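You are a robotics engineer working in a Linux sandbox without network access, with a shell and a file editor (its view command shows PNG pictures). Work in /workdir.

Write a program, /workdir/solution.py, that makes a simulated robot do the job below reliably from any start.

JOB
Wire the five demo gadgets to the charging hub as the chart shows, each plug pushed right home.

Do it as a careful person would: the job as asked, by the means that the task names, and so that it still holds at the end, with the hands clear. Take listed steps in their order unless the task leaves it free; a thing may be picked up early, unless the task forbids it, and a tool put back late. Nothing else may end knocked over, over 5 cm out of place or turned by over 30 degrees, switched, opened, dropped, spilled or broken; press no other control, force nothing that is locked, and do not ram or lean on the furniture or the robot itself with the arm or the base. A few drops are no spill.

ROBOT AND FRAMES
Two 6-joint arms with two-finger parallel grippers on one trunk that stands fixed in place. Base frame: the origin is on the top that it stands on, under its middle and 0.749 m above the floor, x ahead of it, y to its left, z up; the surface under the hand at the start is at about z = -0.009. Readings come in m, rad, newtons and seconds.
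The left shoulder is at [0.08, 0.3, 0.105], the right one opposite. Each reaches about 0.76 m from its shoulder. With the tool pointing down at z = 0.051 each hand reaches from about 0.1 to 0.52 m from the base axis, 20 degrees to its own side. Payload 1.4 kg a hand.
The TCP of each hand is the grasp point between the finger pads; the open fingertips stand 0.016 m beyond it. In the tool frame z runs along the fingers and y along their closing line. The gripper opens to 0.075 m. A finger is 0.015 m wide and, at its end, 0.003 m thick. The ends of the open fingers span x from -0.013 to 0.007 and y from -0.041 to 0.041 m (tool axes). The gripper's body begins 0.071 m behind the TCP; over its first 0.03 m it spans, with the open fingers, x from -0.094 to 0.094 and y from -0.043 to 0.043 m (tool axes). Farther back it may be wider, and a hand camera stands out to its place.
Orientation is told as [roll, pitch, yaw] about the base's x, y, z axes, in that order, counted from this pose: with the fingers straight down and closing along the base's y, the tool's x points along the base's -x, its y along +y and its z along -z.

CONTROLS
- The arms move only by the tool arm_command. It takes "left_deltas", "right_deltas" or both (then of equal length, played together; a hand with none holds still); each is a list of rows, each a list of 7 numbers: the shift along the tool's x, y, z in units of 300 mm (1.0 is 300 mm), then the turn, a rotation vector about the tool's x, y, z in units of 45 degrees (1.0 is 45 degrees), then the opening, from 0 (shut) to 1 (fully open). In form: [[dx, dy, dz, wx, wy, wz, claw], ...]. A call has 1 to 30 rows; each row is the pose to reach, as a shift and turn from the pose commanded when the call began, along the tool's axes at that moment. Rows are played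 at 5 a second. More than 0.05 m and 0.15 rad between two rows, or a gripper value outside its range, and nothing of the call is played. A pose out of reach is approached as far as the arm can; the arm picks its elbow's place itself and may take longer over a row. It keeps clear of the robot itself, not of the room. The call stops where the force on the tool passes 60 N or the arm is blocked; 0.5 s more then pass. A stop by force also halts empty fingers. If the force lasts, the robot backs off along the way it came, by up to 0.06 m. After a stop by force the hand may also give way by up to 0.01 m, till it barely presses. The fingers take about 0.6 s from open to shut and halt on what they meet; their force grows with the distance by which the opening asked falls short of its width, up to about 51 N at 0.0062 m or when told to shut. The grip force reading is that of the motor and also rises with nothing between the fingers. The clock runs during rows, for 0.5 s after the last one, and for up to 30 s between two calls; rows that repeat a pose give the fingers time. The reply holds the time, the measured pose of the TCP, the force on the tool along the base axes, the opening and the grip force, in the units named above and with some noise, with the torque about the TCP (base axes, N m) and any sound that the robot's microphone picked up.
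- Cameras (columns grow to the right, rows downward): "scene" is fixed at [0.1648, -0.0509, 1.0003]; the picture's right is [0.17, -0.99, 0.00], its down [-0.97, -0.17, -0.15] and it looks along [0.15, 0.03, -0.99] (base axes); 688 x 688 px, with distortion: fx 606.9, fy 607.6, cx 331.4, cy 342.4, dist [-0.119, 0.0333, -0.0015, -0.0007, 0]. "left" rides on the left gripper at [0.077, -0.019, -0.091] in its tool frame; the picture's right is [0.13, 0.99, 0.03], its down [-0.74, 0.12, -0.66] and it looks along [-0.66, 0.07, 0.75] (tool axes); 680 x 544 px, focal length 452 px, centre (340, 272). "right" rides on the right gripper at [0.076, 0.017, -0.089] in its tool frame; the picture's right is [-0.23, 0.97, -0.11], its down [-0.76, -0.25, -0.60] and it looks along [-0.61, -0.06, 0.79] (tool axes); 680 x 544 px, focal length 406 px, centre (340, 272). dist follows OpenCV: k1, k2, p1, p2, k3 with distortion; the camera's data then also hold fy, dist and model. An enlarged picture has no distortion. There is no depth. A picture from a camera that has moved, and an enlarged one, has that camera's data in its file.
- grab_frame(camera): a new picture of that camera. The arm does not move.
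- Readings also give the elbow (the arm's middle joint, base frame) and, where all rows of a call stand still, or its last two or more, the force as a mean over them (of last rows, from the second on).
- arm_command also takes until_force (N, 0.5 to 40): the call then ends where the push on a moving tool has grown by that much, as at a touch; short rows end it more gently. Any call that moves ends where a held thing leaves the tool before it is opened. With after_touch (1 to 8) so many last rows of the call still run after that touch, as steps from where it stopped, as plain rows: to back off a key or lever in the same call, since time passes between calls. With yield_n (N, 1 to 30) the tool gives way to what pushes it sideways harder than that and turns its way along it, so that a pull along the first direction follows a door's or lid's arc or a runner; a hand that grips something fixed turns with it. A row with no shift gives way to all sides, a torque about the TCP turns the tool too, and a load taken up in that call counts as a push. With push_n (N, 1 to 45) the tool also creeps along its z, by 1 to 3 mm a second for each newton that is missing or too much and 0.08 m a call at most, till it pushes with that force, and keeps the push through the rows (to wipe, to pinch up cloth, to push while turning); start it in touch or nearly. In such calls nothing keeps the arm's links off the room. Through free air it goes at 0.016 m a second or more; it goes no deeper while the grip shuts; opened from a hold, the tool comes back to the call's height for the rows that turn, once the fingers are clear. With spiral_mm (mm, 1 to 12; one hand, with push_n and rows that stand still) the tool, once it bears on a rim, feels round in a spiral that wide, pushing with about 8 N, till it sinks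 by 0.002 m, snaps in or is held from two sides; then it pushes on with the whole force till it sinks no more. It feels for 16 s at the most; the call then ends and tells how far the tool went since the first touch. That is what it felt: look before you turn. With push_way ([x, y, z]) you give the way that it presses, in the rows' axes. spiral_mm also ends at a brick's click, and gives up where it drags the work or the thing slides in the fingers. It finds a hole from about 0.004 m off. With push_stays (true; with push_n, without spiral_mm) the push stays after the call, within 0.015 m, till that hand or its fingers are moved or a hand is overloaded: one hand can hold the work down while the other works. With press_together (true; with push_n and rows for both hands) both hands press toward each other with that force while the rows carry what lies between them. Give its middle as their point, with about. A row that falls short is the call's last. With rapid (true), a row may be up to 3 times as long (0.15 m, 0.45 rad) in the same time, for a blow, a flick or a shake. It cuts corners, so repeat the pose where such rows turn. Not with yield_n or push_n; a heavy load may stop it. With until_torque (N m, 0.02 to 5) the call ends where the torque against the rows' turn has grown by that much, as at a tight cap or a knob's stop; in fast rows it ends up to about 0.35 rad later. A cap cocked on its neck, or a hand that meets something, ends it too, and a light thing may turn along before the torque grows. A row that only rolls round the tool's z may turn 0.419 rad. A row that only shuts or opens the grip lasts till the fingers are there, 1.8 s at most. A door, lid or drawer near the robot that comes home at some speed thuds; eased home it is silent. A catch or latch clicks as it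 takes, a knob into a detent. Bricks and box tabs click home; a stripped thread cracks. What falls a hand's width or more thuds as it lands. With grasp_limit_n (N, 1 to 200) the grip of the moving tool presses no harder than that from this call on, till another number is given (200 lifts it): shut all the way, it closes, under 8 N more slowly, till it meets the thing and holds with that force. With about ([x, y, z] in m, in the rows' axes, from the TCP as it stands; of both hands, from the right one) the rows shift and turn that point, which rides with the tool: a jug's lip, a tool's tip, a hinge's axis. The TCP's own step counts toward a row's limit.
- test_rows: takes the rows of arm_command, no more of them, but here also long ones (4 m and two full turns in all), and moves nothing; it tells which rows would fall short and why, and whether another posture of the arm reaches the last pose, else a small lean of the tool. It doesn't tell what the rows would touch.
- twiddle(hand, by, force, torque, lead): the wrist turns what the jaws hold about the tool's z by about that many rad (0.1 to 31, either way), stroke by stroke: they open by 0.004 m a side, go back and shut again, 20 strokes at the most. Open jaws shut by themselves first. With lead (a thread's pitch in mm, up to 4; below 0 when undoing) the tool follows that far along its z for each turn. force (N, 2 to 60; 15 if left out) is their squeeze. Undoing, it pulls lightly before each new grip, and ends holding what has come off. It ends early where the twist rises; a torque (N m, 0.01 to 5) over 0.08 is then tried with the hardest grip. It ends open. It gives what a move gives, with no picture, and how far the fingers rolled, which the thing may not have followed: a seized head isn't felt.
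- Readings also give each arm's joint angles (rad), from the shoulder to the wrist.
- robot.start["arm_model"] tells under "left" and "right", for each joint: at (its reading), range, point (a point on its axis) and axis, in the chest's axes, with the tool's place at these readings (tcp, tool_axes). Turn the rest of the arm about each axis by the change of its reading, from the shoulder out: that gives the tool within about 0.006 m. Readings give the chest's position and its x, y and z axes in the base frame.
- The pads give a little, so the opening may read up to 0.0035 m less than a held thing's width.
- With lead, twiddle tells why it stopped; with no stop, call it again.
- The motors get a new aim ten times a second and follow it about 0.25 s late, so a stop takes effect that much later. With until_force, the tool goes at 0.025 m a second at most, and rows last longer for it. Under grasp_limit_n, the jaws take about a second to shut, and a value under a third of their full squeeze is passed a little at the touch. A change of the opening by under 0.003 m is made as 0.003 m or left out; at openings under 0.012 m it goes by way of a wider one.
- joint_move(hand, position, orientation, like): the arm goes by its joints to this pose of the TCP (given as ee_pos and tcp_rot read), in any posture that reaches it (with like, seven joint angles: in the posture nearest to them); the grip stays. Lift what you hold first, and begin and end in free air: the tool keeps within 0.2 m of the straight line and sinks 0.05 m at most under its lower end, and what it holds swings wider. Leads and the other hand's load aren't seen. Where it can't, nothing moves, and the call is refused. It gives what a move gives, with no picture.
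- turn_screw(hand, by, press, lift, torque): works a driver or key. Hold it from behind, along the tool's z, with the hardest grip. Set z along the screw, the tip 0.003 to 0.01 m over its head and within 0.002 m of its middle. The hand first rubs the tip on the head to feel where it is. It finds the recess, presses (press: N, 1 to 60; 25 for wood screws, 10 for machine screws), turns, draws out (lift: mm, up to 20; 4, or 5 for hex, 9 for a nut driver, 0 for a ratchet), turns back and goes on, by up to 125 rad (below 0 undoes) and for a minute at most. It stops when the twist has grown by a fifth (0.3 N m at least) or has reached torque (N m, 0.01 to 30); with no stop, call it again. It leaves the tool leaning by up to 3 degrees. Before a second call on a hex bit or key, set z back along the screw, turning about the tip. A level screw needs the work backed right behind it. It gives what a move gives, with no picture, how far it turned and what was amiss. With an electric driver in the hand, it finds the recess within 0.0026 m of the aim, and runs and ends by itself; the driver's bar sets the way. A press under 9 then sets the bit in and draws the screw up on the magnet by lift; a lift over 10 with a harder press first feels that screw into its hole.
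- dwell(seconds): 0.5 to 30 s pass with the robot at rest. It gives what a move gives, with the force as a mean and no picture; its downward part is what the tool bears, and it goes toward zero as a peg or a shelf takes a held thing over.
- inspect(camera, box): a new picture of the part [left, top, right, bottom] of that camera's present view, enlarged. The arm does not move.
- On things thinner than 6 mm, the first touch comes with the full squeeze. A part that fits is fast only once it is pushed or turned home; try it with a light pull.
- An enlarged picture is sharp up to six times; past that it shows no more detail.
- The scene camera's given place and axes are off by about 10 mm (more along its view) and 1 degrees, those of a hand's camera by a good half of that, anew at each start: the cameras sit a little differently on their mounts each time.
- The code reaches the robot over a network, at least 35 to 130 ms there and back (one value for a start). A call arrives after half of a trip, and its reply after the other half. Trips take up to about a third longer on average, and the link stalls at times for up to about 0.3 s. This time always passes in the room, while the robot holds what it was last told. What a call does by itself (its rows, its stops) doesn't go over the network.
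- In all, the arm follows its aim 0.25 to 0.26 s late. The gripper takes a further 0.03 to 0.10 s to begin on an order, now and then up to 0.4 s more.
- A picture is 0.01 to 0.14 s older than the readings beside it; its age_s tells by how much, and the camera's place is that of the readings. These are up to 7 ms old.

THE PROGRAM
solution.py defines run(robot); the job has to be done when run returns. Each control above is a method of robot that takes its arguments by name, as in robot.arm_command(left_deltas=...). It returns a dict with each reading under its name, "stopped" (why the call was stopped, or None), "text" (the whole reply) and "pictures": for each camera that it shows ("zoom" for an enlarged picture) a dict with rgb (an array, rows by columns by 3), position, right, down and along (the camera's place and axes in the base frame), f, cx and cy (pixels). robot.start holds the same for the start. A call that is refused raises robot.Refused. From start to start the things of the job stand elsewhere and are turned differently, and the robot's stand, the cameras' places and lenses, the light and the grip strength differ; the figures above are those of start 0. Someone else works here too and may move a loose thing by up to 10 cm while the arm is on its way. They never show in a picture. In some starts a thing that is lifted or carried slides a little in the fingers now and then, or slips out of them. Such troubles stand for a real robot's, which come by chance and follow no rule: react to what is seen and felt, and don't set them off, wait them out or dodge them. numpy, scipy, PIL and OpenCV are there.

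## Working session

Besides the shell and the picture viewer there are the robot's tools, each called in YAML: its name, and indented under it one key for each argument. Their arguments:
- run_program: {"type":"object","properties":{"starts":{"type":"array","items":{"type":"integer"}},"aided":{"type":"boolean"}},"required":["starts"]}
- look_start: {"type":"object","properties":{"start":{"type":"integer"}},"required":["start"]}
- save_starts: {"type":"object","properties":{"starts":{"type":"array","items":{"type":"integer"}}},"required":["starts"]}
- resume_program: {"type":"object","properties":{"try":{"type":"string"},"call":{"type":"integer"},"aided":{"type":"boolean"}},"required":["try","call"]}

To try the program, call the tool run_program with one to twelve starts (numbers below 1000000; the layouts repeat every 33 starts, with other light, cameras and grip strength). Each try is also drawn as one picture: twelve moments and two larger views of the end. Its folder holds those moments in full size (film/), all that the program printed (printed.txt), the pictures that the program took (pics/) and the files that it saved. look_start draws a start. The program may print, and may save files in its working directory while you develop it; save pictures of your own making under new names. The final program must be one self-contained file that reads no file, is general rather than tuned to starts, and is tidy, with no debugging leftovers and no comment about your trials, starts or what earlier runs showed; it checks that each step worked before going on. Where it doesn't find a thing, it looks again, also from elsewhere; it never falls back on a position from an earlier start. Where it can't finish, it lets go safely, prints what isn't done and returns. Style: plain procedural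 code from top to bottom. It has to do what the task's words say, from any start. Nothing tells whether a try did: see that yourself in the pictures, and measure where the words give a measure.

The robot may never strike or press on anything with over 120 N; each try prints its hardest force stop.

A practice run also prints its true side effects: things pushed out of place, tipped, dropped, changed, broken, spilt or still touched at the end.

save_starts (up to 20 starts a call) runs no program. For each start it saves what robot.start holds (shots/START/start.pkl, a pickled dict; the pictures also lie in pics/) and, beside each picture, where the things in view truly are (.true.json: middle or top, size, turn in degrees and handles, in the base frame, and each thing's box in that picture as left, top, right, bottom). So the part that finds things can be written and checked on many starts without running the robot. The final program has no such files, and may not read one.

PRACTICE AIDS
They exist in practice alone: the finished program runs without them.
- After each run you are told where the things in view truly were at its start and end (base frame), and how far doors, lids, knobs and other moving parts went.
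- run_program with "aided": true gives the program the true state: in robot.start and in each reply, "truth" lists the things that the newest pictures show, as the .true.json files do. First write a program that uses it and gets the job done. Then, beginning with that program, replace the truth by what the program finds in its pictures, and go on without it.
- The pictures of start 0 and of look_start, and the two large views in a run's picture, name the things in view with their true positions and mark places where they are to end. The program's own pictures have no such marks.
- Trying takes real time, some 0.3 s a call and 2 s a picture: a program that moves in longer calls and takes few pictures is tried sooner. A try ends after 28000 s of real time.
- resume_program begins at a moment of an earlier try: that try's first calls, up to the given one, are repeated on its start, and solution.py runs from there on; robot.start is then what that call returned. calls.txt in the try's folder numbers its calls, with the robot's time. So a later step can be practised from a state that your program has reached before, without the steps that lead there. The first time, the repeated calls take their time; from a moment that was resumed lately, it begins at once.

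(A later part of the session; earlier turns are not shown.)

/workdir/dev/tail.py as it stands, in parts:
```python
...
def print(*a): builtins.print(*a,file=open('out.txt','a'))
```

View /workdir/tmp/b.png

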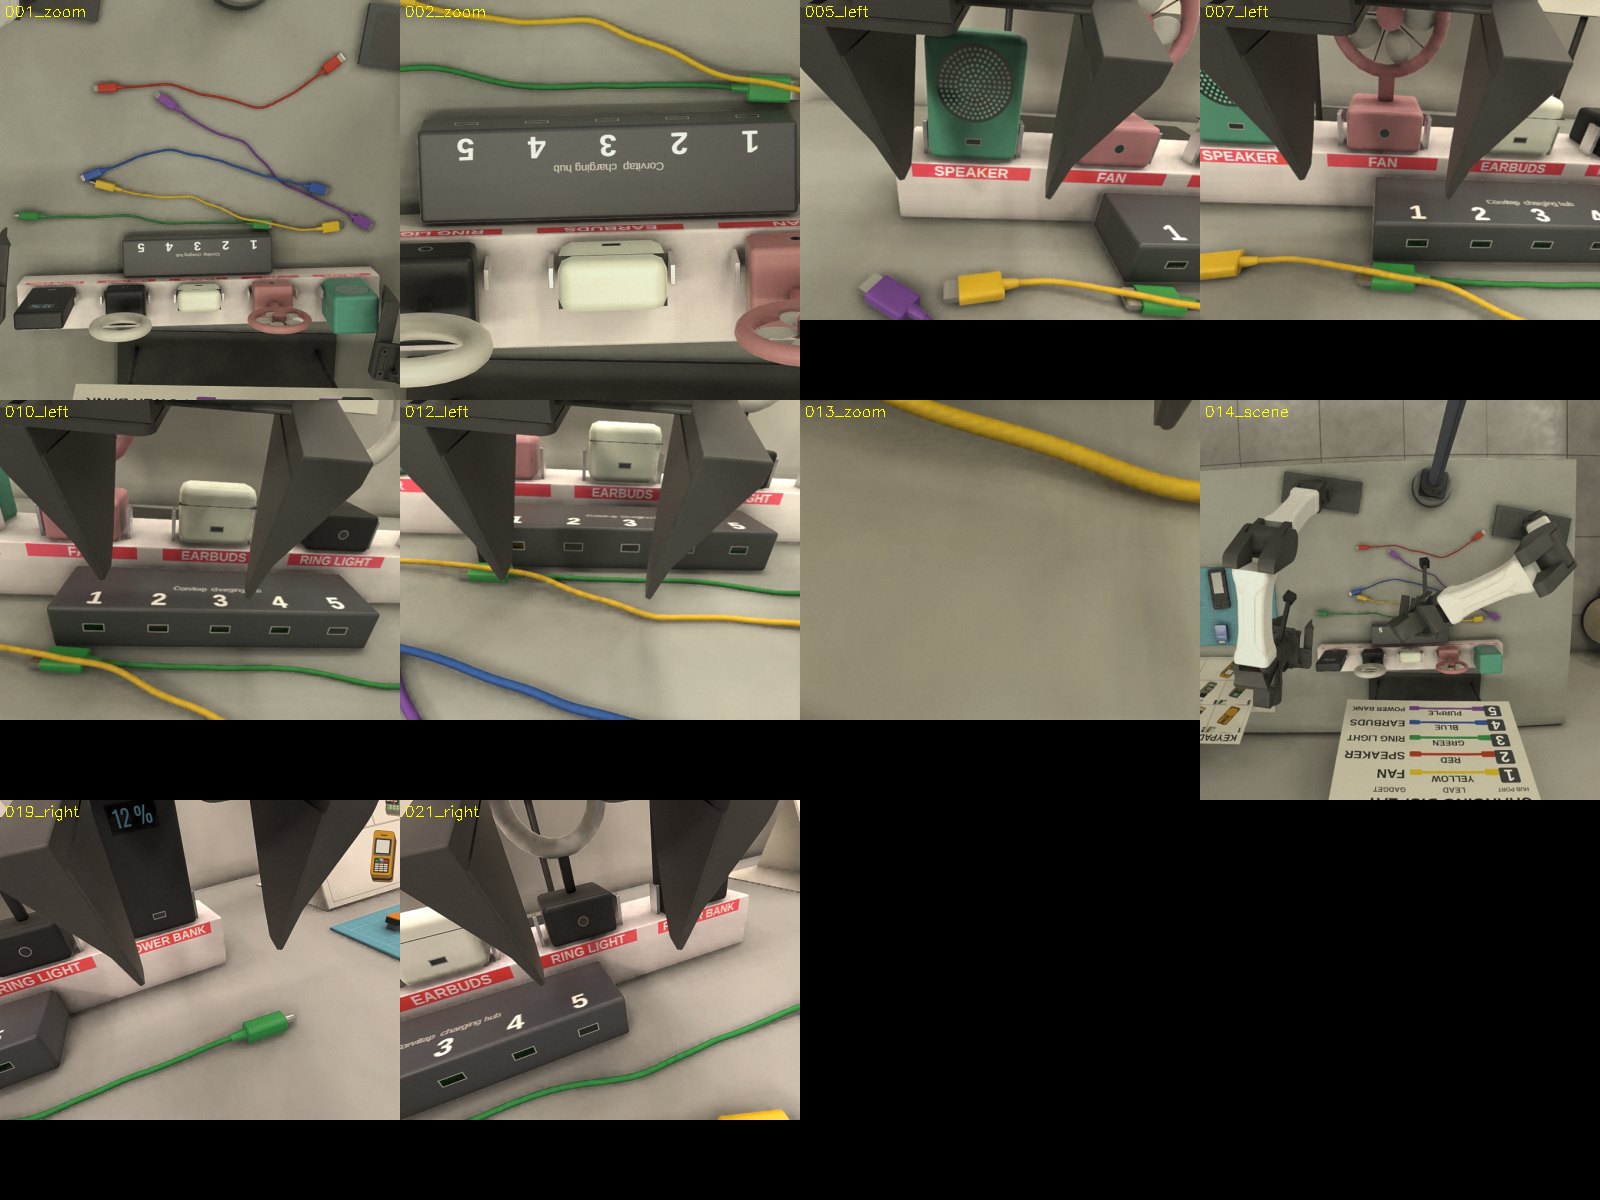

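View /workdir/tmp/a.png

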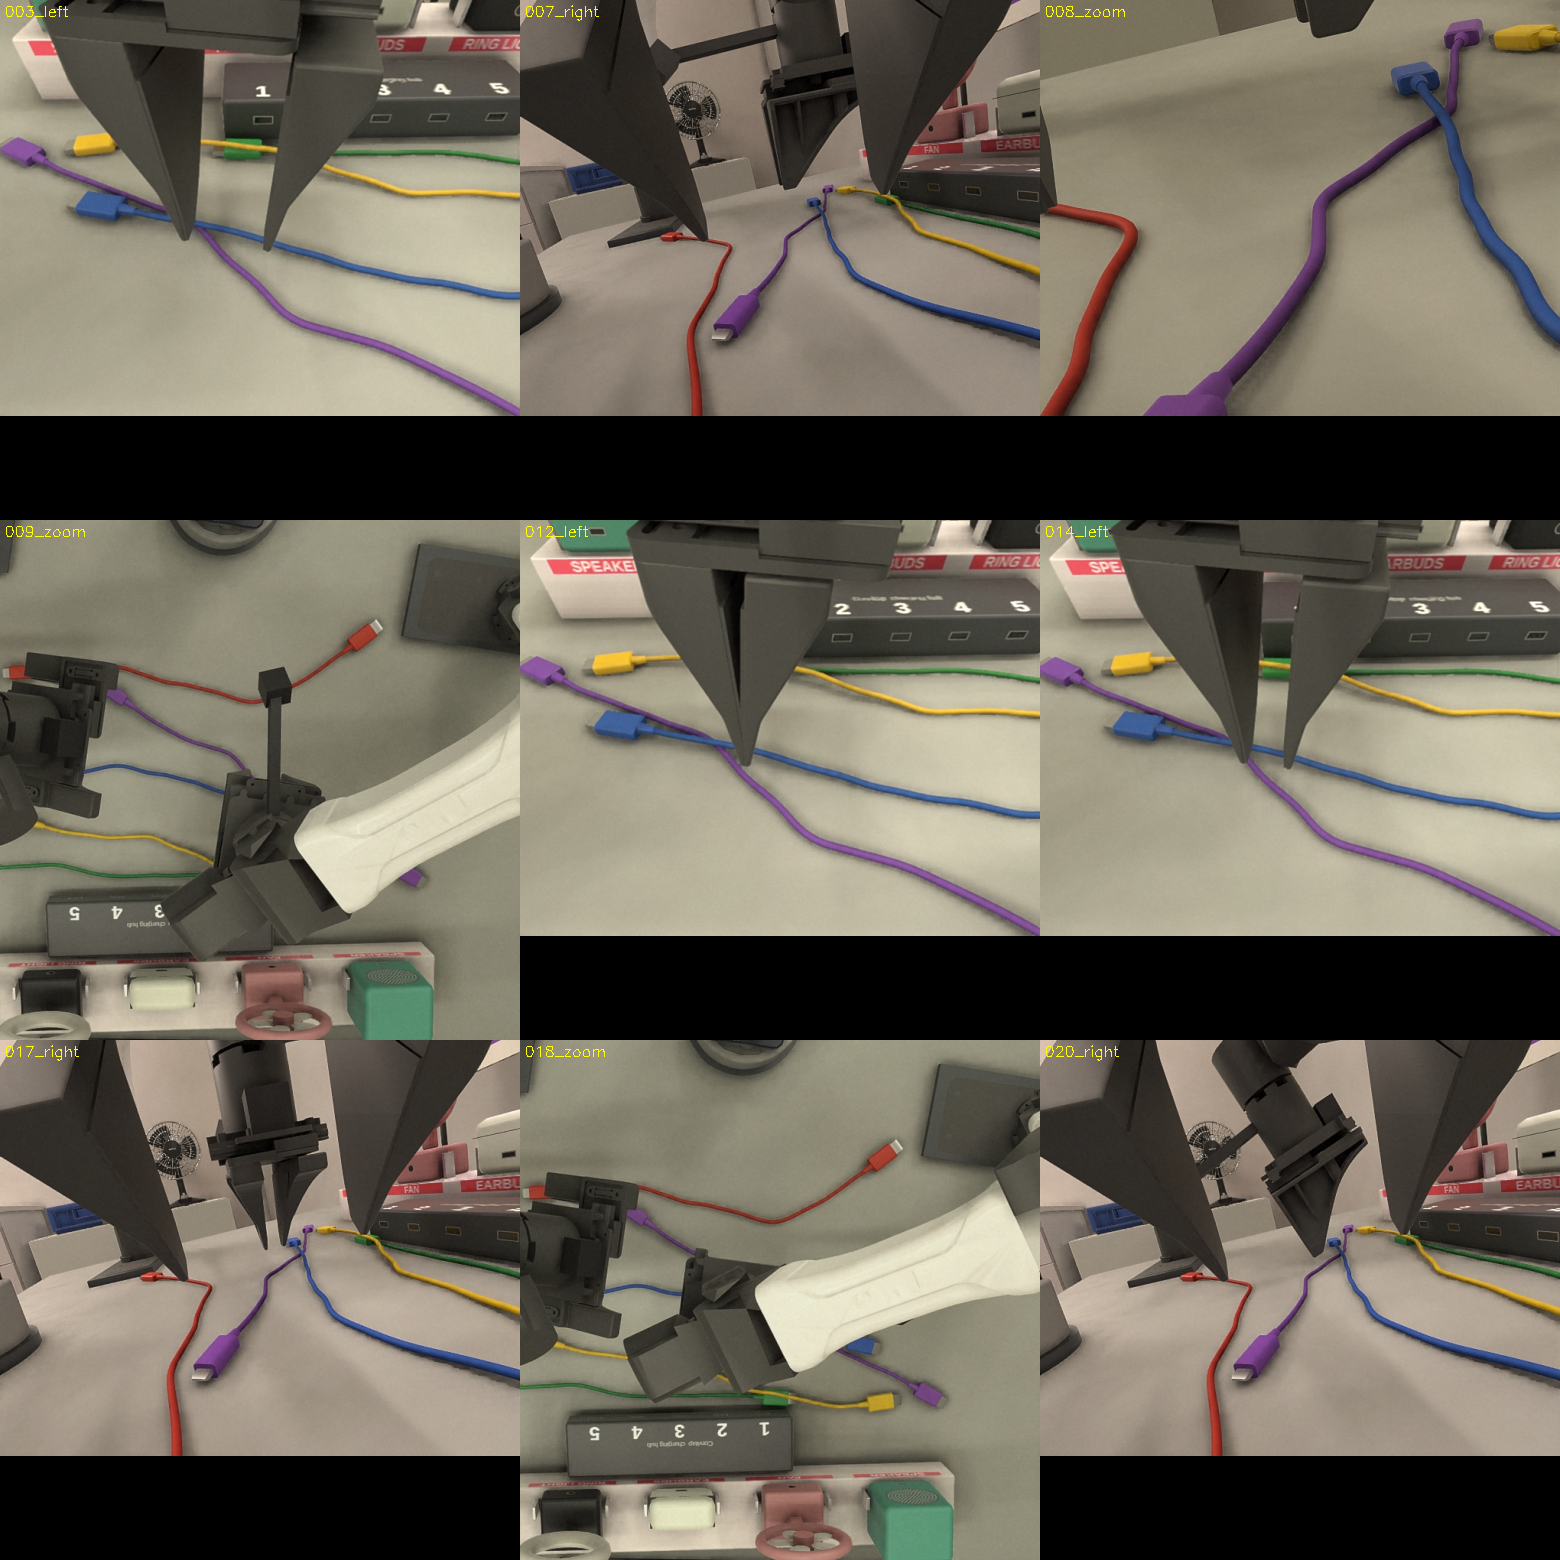

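```bash
mkdir -p /workdir/src && cd /workdir && cat > src/a_head.py <<'EOF'
"""Wire the demo gadgets to the charging hub as the chart shows."""
import cv2
import numpy as np
from scipy import ndimage, optimize
from scipy.spatial.transform import Rotation

MM = 0.001
DEG = np.pi / 180
UP = np.array([0.0, 0.0, 1.0])
FINGERS_DOWN = np.diag([-1.0, 1.0, -1.0])
FULL_OPENING = 0.075
JOINT_STIFFNESS = np.array([80.0, 80.0, 80.0, 80.0, 10.0, 10.0, 10.0])     # N m / rad
JOINT_DEAD_BAND = np.array([3.5, 9.0, 0.0, 6.0, 3.5, 7.0, 5.0]) * 1e-3     # rad


# ---------------------------------------------------------------- geometry

def turn(vector):
    return Rotation.from_rotvec(vector).as_matrix()


def turn_vector(matrix):
    return Rotation.from_matrix(matrix).as_rotvec()


def wrap(angle):
    return (angle + np.pi) % (2 * np.pi) - np.pi


def unit(vector):
    return vector / np.linalg.norm(vector, axis=-1, keepdims=True)


def attitude(heading, tilt):
    """Tool axes with the fingers closing level and leaning ahead along the heading."""
    return turn(UP * heading) @ turn([0.0, -tilt, 0.0]) @ FINGERS_DOWN


EOF
cat > src/b_arm.py <<'EOF'
# ---------------------------------------------------------------- arms

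def make_arm(robot, name):
    """Link lengths, joint zeros and present state of one arm."""
    model = robot.start["arm_model"][name]
    chest = np.array(robot.start["chest position"])
    point, axis = np.array(model["point"]) + chest, np.array(model["axis"])
    tcp, axes = np.array(model["tcp"]) + chest, np.array(model["tool_axes"]).T
    wrist = point[6] + axis[6] * ((point[5] - point[6]) @ axis[6])
    arm = {
        "robot": robot, "name": name, "side": np.sign(point[0, 1]), "base": point[0] * [1, 1, 0],
        "shoulder": (np.linalg.norm((point[1] - point[0])[:2]), point[1, 2]),
        "links": np.linalg.norm(np.diff([point[1], point[3], point[4], wrist], axis=0), axis=1),
        "wrist": axes.T @ (wrist - tcp), "range": np.array(model["range"]), "zero": np.zeros(7),
        "sign": np.sign([axis[0, 2], -1, 0, -1, -1, axis[5, 0], axis[6, 2]]),
        "opening": FULL_OPENING, "heard": "",
    }
    arm["zero"] = np.array(model["at"]) - joint_angles(arm, tcp, axes)
    note_readings(arm, robot.start)
    arm["aim"] = arm["p"], arm["R"]
    return arm


def note_readings(arm, reply):
    name = arm["name"]
    arm["p"] = np.array(reply[name + "_ee_pos"])
    arm["R"] = Rotation.from_euler("xyz", reply[name + "_tcp_rot"]).as_matrix() @ FINGERS_DOWN
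    arm["gap"] = reply[name + "_gripper_width"]
    arm["force"] = np.array(reply[name + "_contact_force"])
    arm["t"] = reply["t"]
    arm["heard"] += " ".join(line for line in reply["text"].splitlines() if line.startswith("heard"))


def joint_angles(arm, p, R):
    """Joint angles for a tool pose, or None beyond the arm's length."""
    w = p + R @ arm["wrist"] - arm["base"]
    yaw = np.arctan2(w[1], w[0])
    c, s = np.cos(yaw), np.sin(yaw)
    L = np.array([[c, s, 0], [-s, c, 0], [0, 0, 1]]) @ R
    side, dip = np.arcsin(np.clip(L[1, 2], -1, 1)), np.arctan2(L[2, 2], L[0, 2])
    upper, fore, link = arm["links"]
    r = np.hypot(w[0], w[1]) - link * np.cos(dip) - arm["shoulder"][0]
    z = w[2] - link * np.sin(dip) - arm["shoulder"][1]
    cosine = (r * r + z * z - upper * upper - fore * fore) / (2 * upper * fore)
    if abs(cosine) > 1:
        return None
    bend = -np.arccos(cosine)
    lift = np.arctan2(z, r) - np.arctan2(fore * np.sin(bend), upper + fore * cosine)
    ahead = np.array([-np.sin(dip), 0, np.cos(dip)])
    roll = np.arctan2(-ahead @ L[:, 1], -ahead @ L[:, 0])
    return arm["zero"] + arm["sign"] * np.array([yaw, lift, 0, bend, dip - lift - bend, side, roll])


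def tool_pose(arm, q):
    yaw, lift, _, bend, nod, side, roll = (q - arm["zero"]) * arm["sign"]
    slopes = np.cumsum([lift, bend, nod])
    dip = slopes[2]
    wrist = [arm["shoulder"][0] + arm["links"] @ np.cos(slopes), 0, arm["shoulder"][1] + arm["links"] @ np.sin(slopes)]
    z = np.array([np.cos(side) * np.cos(dip), np.sin(side), np.cos(side) * np.sin(dip)])
    x = turn(-z * roll) @ [np.sin(dip), 0, -np.cos(dip)]
    R = turn(UP * yaw) @ np.column_stack([x, np.cross(z, x), z])
    return turn(UP * yaw) @ wrist + arm["base"] - R @ arm["wrist"], R


def joint_margin(arm, p, R):
    """Angle left to the nearest joint limit; negative out of reach."""
    q = joint_angles(arm, p, R)
    if q is None:
        return -1.0
    spare = np.minimum(q - arm["range"][:, 0], arm["range"][:, 1] - q)
    return min(spare[arm["sign"] != 0].min(), q[3] - arm["zero"][3] - 0.3)


def play(arm, poses, opening=None):
    """Send the poses as rows. False if the robot stopped short."""
    if opening is not None:
        arm["opening"] = opening
    for first in range(0, len(poses), 30):
        p0, R0 = arm["aim"]
        part = poses[first:first + 30]
        rows = [np.r_[R0.T @ (p - p0) / 0.3, turn_vector(R0.T @ R) / (45 * DEG), arm["opening"] / FULL_OPENING].tolist()
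                for p, R in part]
        reply = arm["robot"].arm_command(**{arm["name"] + "_deltas": rows})
        note_readings(arm, reply)
        if reply["stopped"]:
            print("STOPPED", reply["text"])  # DEV
            arm["aim"] = arm["p"], arm["R"]
            return False
        arm["aim"] = part[-1]
    return True


def line(start, end, step):
    """Poses along a straight line, at most one step apart."""
    (p0, R0), (p1, R1) = start, end
    w = turn_vector(R1 @ R0.T)
    count = int(max(np.linalg.norm(p1 - p0) / step, np.linalg.norm(w) / 0.13)) + 1
    return [(p0 + (p1 - p0) * k / count, turn(w * k / count) @ R0) for k in range(1, count + 1)]


def move(arm, p, R=None, step=0.03, opening=None):
    return play(arm, line(arm["aim"], (p, arm["aim"][1] if R is None else R), step), opening)


def swing(arm, start, end, step):
    """Poses of a long move: the wrist turns joint by joint, the tool keeps as straight as the joints allow."""
    q0, q1 = joint_angles(arm, *start), joint_angles(arm, *end)
    if q0 is None or q1 is None:
        return line(start, end, step)
    parts = np.linspace(0, 1, 241)[1:]
    arc = [tool_pose(arm, q0 + (q1 - q0) * t) for t in parts]
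    least = min(joint_margin(arm, *start), joint_margin(arm, *end), 0.06) - 0.02
    for straight in (1.0, 0.7, 0.4, 0.0):
        path = [(p + straight * (start[0] + (end[0] - start[0]) * t - p), R) for t, (p, R) in zip(parts, arc)]
        if all(joint_margin(arm, *pose) > least for pose in path[::12]):
            break
    poses = [start]
    for pose, (p, R) in zip(path, path[1:]):
        if np.linalg.norm(p - poses[-1][0]) > step or np.linalg.norm(R - poses[-1][1]) > 0.195:
            poses.append(pose)
    return poses[1:] + [end]


EOF
cat > src/c_cam.py <<'EOF'
# ---------------------------------------------------------------- pictures

def project(picture, points):
    """Pixel places of base-frame points."""
    v = np.asarray(points, float) - picture["position"]
    depth = np.maximum(v @ picture["along"], 1e-3)
    x, y = v @ picture["right"] / depth, v @ picture["down"] / depth
    if "dist" in picture:
        k1, k2, p1, p2, k3 = picture["dist"]
        r = x * x + y * y
        s = 1 + r * (k1 + r * (k2 + r * k3))
        x, y = x * s + 2 * p1 * x * y + p2 * (r + 2 * x * x), y * s + p1 * (r + 2 * y * y) + 2 * p2 * x * y
    return np.stack([picture["cx"] + picture["f"] * x, picture["cy"] + picture.get("fy", picture["f"]) * y], -1)


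def rays(picture, pixels):
    """Directions through the pixels of a picture without distortion."""
    xy = (np.asarray(pixels, float) - [picture["cx"], picture["cy"]]) / picture["f"]
    return unit(picture["along"] + xy[..., :1] * picture["right"] + xy[..., 1:] * picture["down"])


def sample(image, pixels):
    pixels = pixels.astype(np.float32)
    return cv2.remap(image, pixels[..., 0], pixels[..., 1], cv2.INTER_LINEAR)


EOF
python3 - <<'EOF'
import pickle
s=pickle.load(open('/workdir/shots/0/start.pkl','rb'))
print([k for k in s]); print(s['text'][:300]); print({k:(v if k!='rgb' else v.shape) for k,v in s['pictures']['scene'].items()})
import glob
for i in range(40):
    s=pickle.load(open(f'/workdir/shots/{i}/start.pkl','rb'))
    print(i,[(c,p['rgb'].shape[:2],p.get('model'),) for c,p in s['pictures'].items()]) if i<3 or any(('dist' in p)!=(c=='scene') for c,p in s['pictures'].items()) else 0
exec(open('/workdir/src/a_head.py').read()+open('/workdir/src/b_arm.py').read())
class Rb: start=s
a=make_arm(Rb,'left'); print(a['zero'])
q=np.array([0.3,0.5,0,1.2,0.7,1.2,0.9]); print(joint_angles(a,*tool_pose(a,q))-q)
a=make_arm(Rb,'right'); print(a['zero'],joint_angles(a,*tool_pose(a,q))-q, a['wrist'],a['links'])
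EOF
```

```text
['stopped', 'text', 't', 'left_ee_pos', 'left_tcp_rot', 'left_contact_force', 'left_torque', 'left_gripper_width', 'left_finger_force', 'left_joint angles', 'left_elbow', 'right_ee_pos', 'right_tcp_rot', 'right_contact_force', 'right_torque', 'right_gripper_width', 'right_finger_force', 'right_joint angles', 'right_elbow', 'chest position', 'chest axes', 'pictures', 'arm_model']
t: 0.0
left_ee_pos: [0.3975, 0.2959, 0.1156]
left_tcp_rot: [-0.005, 0.012, 0.0]
left_contact_force: [-0.1, -0.8, -0.4]
left_torque: [0.01, -0.04, -0.01]
left_gripper_width: 0.075
left_finger_force: 0.1
left_joint angles: [0.009, 0.44, 0.0, 1.326, 1.389, 1.566, 0.009]
left_elbow: [0.192, 0.299, 0.344
{'position': array([ 0.1648, -0.0509,  1.0003]), 'right': array([ 0.1676, -0.9859,  0.    ]), 'down': array([-0.9746, -0.1657, -0.1507]), 'along': array([ 0.1486,  0.0253, -0.9886]), 'f': 606.9, 'cx': 331.4, 'cy': 342.4, 'fy': 607.6, 'dist': array([-0.119 ,  0.0333, -0.0015, -0.0007,  0.    ]), 'model': 'radial', 'age_s': 0.024, 'rgb': (688, 688, 3)}
0 [('scene', (688, 688), 'radial'), ('right', (544, 680), None), ('left', (544, 680), None)]
1 [('scene', (688, 688), 'radial'), ('right', (544, 680), None), ('left', (544, 680), None)]
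2 [('scene', (688, 688), 'radial'), ('right', (544, 680), None), ('left', (544, 680), None)]
[ 1.03154600e-04  1.57100783e+00  0.00000000e+00  2.39693907e-01
 -2.39848625e-01  1.57073420e+00 -4.29231016e-05]
[-5.55111512e-17 -2.22044605e-16  0.00000000e+00  4.44089210e-16
 -2.22044605e-16  0.00000000e+00 -1.11022302e-16]
[-2.99628815e-05  1.57072819e+00  0.00000000e+00  2.40379795e-01
 -2.40198667e-01  1.57085149e+00 -8.20946074e-05] [ 0.00000000e+00 -2.22044605e-16  0.00000000e+00  2.22044605e-16
  2.22044605e-16  2.22044605e-16  2.22044605e-16] [-4.40246165e-02  3.57848257e-05 -1.66225631e-01] [0.26400996 0.25221764 0.07401614]
```

```bash
cd /workdir && cat >> src/c_cam.py <<'EOF'
def grid(origin, row_axis, rows, column_axis, columns):
    """Points of a plane, laid out as the pixels of a picture."""
    return origin + rows[:, None, None] * row_axis + columns[None, :, None] * column_axis


def enlarge(robot, camera, view, centre, zoom):
    size = np.array(view["rgb"].shape[1::-1])
    corner = np.clip(centre - size / zoom / 2, 0, size - size / zoom)
    box = np.round(np.r_[corner, corner + size / zoom]).astype(int)
    return robot.inspect(camera=camera, box=box.tolist())["pictures"]["zoom"]


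def take_tiles(robot, camera, view, points, pixel_size):
    """Enlarged pictures that together cover the points at about that size of pixel."""
    size = np.array(view["rgb"].shape[1::-1])
    points = points.reshape(-1, 3)
    zoom = np.clip(np.median((points - view["position"]) @ view["along"]) / view["f"] / pixel_size, 1.05, 6)
    left = project(view, points)
    left = left[((left > 0) & (left < size)).all(1)]
    span, tiles = 0.94 * size / zoom, []
    while len(left):
        top = left[:, 1].min()
        centre = np.array([left[left[:, 1] < top + span[1], 0].min(), top]) + span / 2
        tiles.append(enlarge(robot, camera, view, centre, zoom))
        left = left[(np.abs(left - centre) > span / 2 + 0.01).any(1)]
    return tiles


def mosaic(tiles, points):
    """Colours at a grid of points, from tiles brought to one exposure; 0 where none shows them."""
    image = np.zeros(points.shape, np.float32)
    covered = np.zeros(points.shape[:2], bool)
    for tile in tiles:
        pixels = project(tile, points)
        inside = ((pixels > 1) & (pixels < np.array(tile["rgb"].shape[1::-1]) - 2)).all(-1)
        part = sample(tile["rgb"].astype(np.float32), pixels)
        if (inside & covered).sum() > 200:
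            part *= image[inside & covered].mean(0) / part[inside & covered].mean(0)
        image[inside & ~covered] = part[inside & ~covered]
        covered |= inside
    return image


EOF
cat > dev/tail.py <<'EOF'


import builtins, pickle, traceback
_N = [0, 0.0]
def print(*a): builtins.print('[%d %.0f]' % tuple(_N), *a, file=open('out.txt', 'a'))
def mm(v, d=1): return np.round(np.asarray(v) * 1000, d).tolist()
def dg(v, d=1): return np.round(np.degrees(v), d).tolist()
def dump(name, x): pickle.dump(x, open('%04d_%s.pkl' % (_N[0], name), 'wb'))
class _Spy:
    def __init__(s, r): s._r = r; s.start = r.start; s.truth = {}
    def __getstate__(s): return {}
    def __getattr__(s, n):
        if n.startswith('_'): raise AttributeError(n)
        f = getattr(s._r, n)
        if n == 'Refused' or not callable(f): return f
        def g(**k):
            x = f(**k); _N[0] += 1; _N[1] = x.get('t', _N[1])
            for t in x.get('truth') or []: s.truth[t['name']] = t
            for l in x['text'].splitlines():
                if l.startswith('heard'): print(l)
            return x
        return g
_run = run
def run(robot):
    np.set_printoptions(precision=4, suppress=True, linewidth=200)
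    try: _run(_Spy(robot))
    except Exception: print(traceback.format_exc()); builtins.print(traceback.format_exc()[-600:])
EOF
cat > dev/e13.py <<'EOF'
def find_hub0(tiles):
    P=grid(UP*0.03,np.array([1.,0,0]),np.arange(0.55,0.22,-0.001),np.array([0,1.,0]),np.arange(0.4,-0.4,-0.001))
    g=mosaic(tiles,P).mean(2)
    back=cv2.morphologyEx(cv2.GaussianBlur(g,(0,0),1),cv2.MORPH_OPEN,np.ones((13,13)))
    lev=np.median(g)
    r=cv2.GaussianBlur(np.maximum(g-back,0),(0,0),3)/lev
    ring=cv2.blur(g,(27,27))*729-cv2.blur(g,(17,17))*289
    pk=(r==cv2.dilate(r,np.ones((15,15))))&(r>0.1)&(ring/440<0.95*lev)
    pts=P[pk][:,:2]; w=r[pk]; best=(0,)
    for a in pts:
        for c in pts:
            for k in (3,4):
                d=(c-a)/k
                if not(0.034<np.hypot(*d)<0.048 and -d[1]>0.85*np.hypot(*d)): continue
                for s in range(5-k):
                    m=a+np.outer(np.arange(5)-s,d); D=np.linalg.norm(m[:,None]-pts,axis=2); i=D.argmin(1); ok=D.min(1)<0.0035
                    sc=(w[i]*ok).sum()
                    if ok.sum()>=4 and sc>best[0]: best=(sc,np.arange(5)[ok]-2,pts[i][ok])
    if len(best)==1: return None
    d,c=np.polyfit(best[1],best[2],1)
    return c,np.arctan2(d[0],-d[1]),np.hypot(*d),best[0],len(best[1])
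def run(robot):
    A=[make_arm(robot,n) for n in('left','right')]; D={'start':robot.start}
    park=lambda a:(np.array([0.17,0.5*a['side'],0.15]),attitude(0.5*a['side'],0.2))
    for a in A: play(a,swing(a,a['aim'],park(a),0.045))
    for a in A: D['park',a['name']]=robot.grab_frame(camera=a['name'])['pictures'][a['name']],a['p'],a['R']
    view=robot.start['pictures']['scene']
    P=grid(UP*0,np.array([1.,0,0]),np.arange(0.56,0.0,-0.01),np.array([0,1.,0]),np.arange(0.42,-0.43,-0.01))
    D['tiles']=take_tiles(robot,'scene',view,P,0.0007); print('tiles',len(D['tiles']))
    x=robot.grab_frame(camera='scene'); D['scene']=x['pictures']['scene']; D['truth']=x['truth']
    h=find_hub0(D['tiles']); print(h); D['hub']=h
    if h:
        c,hd=np.r_[h[0],0],h[1]; Z=turn(UP*hd); c=c-Z[:,0]*0.012
        D['chart']=enlarge(robot,'scene',view,project(view,c+Z@[0.2,0,0.21]),1.8)
        for a in A:
            n=a['name']; R=attitude(hd,35*DEG)
            for v in np.arange(0.06,0.3,0.01):
                p=c+Z@[-0.10,v*a['side'],0.135]
                if joint_margin(a,p,R)>0.1: break
            print(n,v,joint_margin(a,p,R))
            play(a,swing(a,a['aim'],(p,R),0.045))
            pic=robot.grab_frame(camera=n)['pictures'][n]
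            F=grid(c,UP,np.arange(0.045,-0.02,-0.005),Z[:,1],np.arange(0.13,-0.13,-0.005))
            G=grid(c+Z[:,0]*0.06,UP,np.arange(0.08,0.015,-0.005),Z[:,1]*a['side'],np.arange(0.27,-0.06,-0.005))
            D['survey',n]=pic,a['p'],a['R'],take_tiles(robot,n,pic,np.r_[F.reshape(-1,3),G.reshape(-1,3)],0.00025)
            play(a,swing(a,a['aim'],park(a),0.045))
    pickle.dump(D,open('D.pkl','wb'))
EOF
cat src/a_head.py src/b_arm.py src/c_cam.py dev/e13.py dev/tail.py > solution.py
```

```text
(no output)
```

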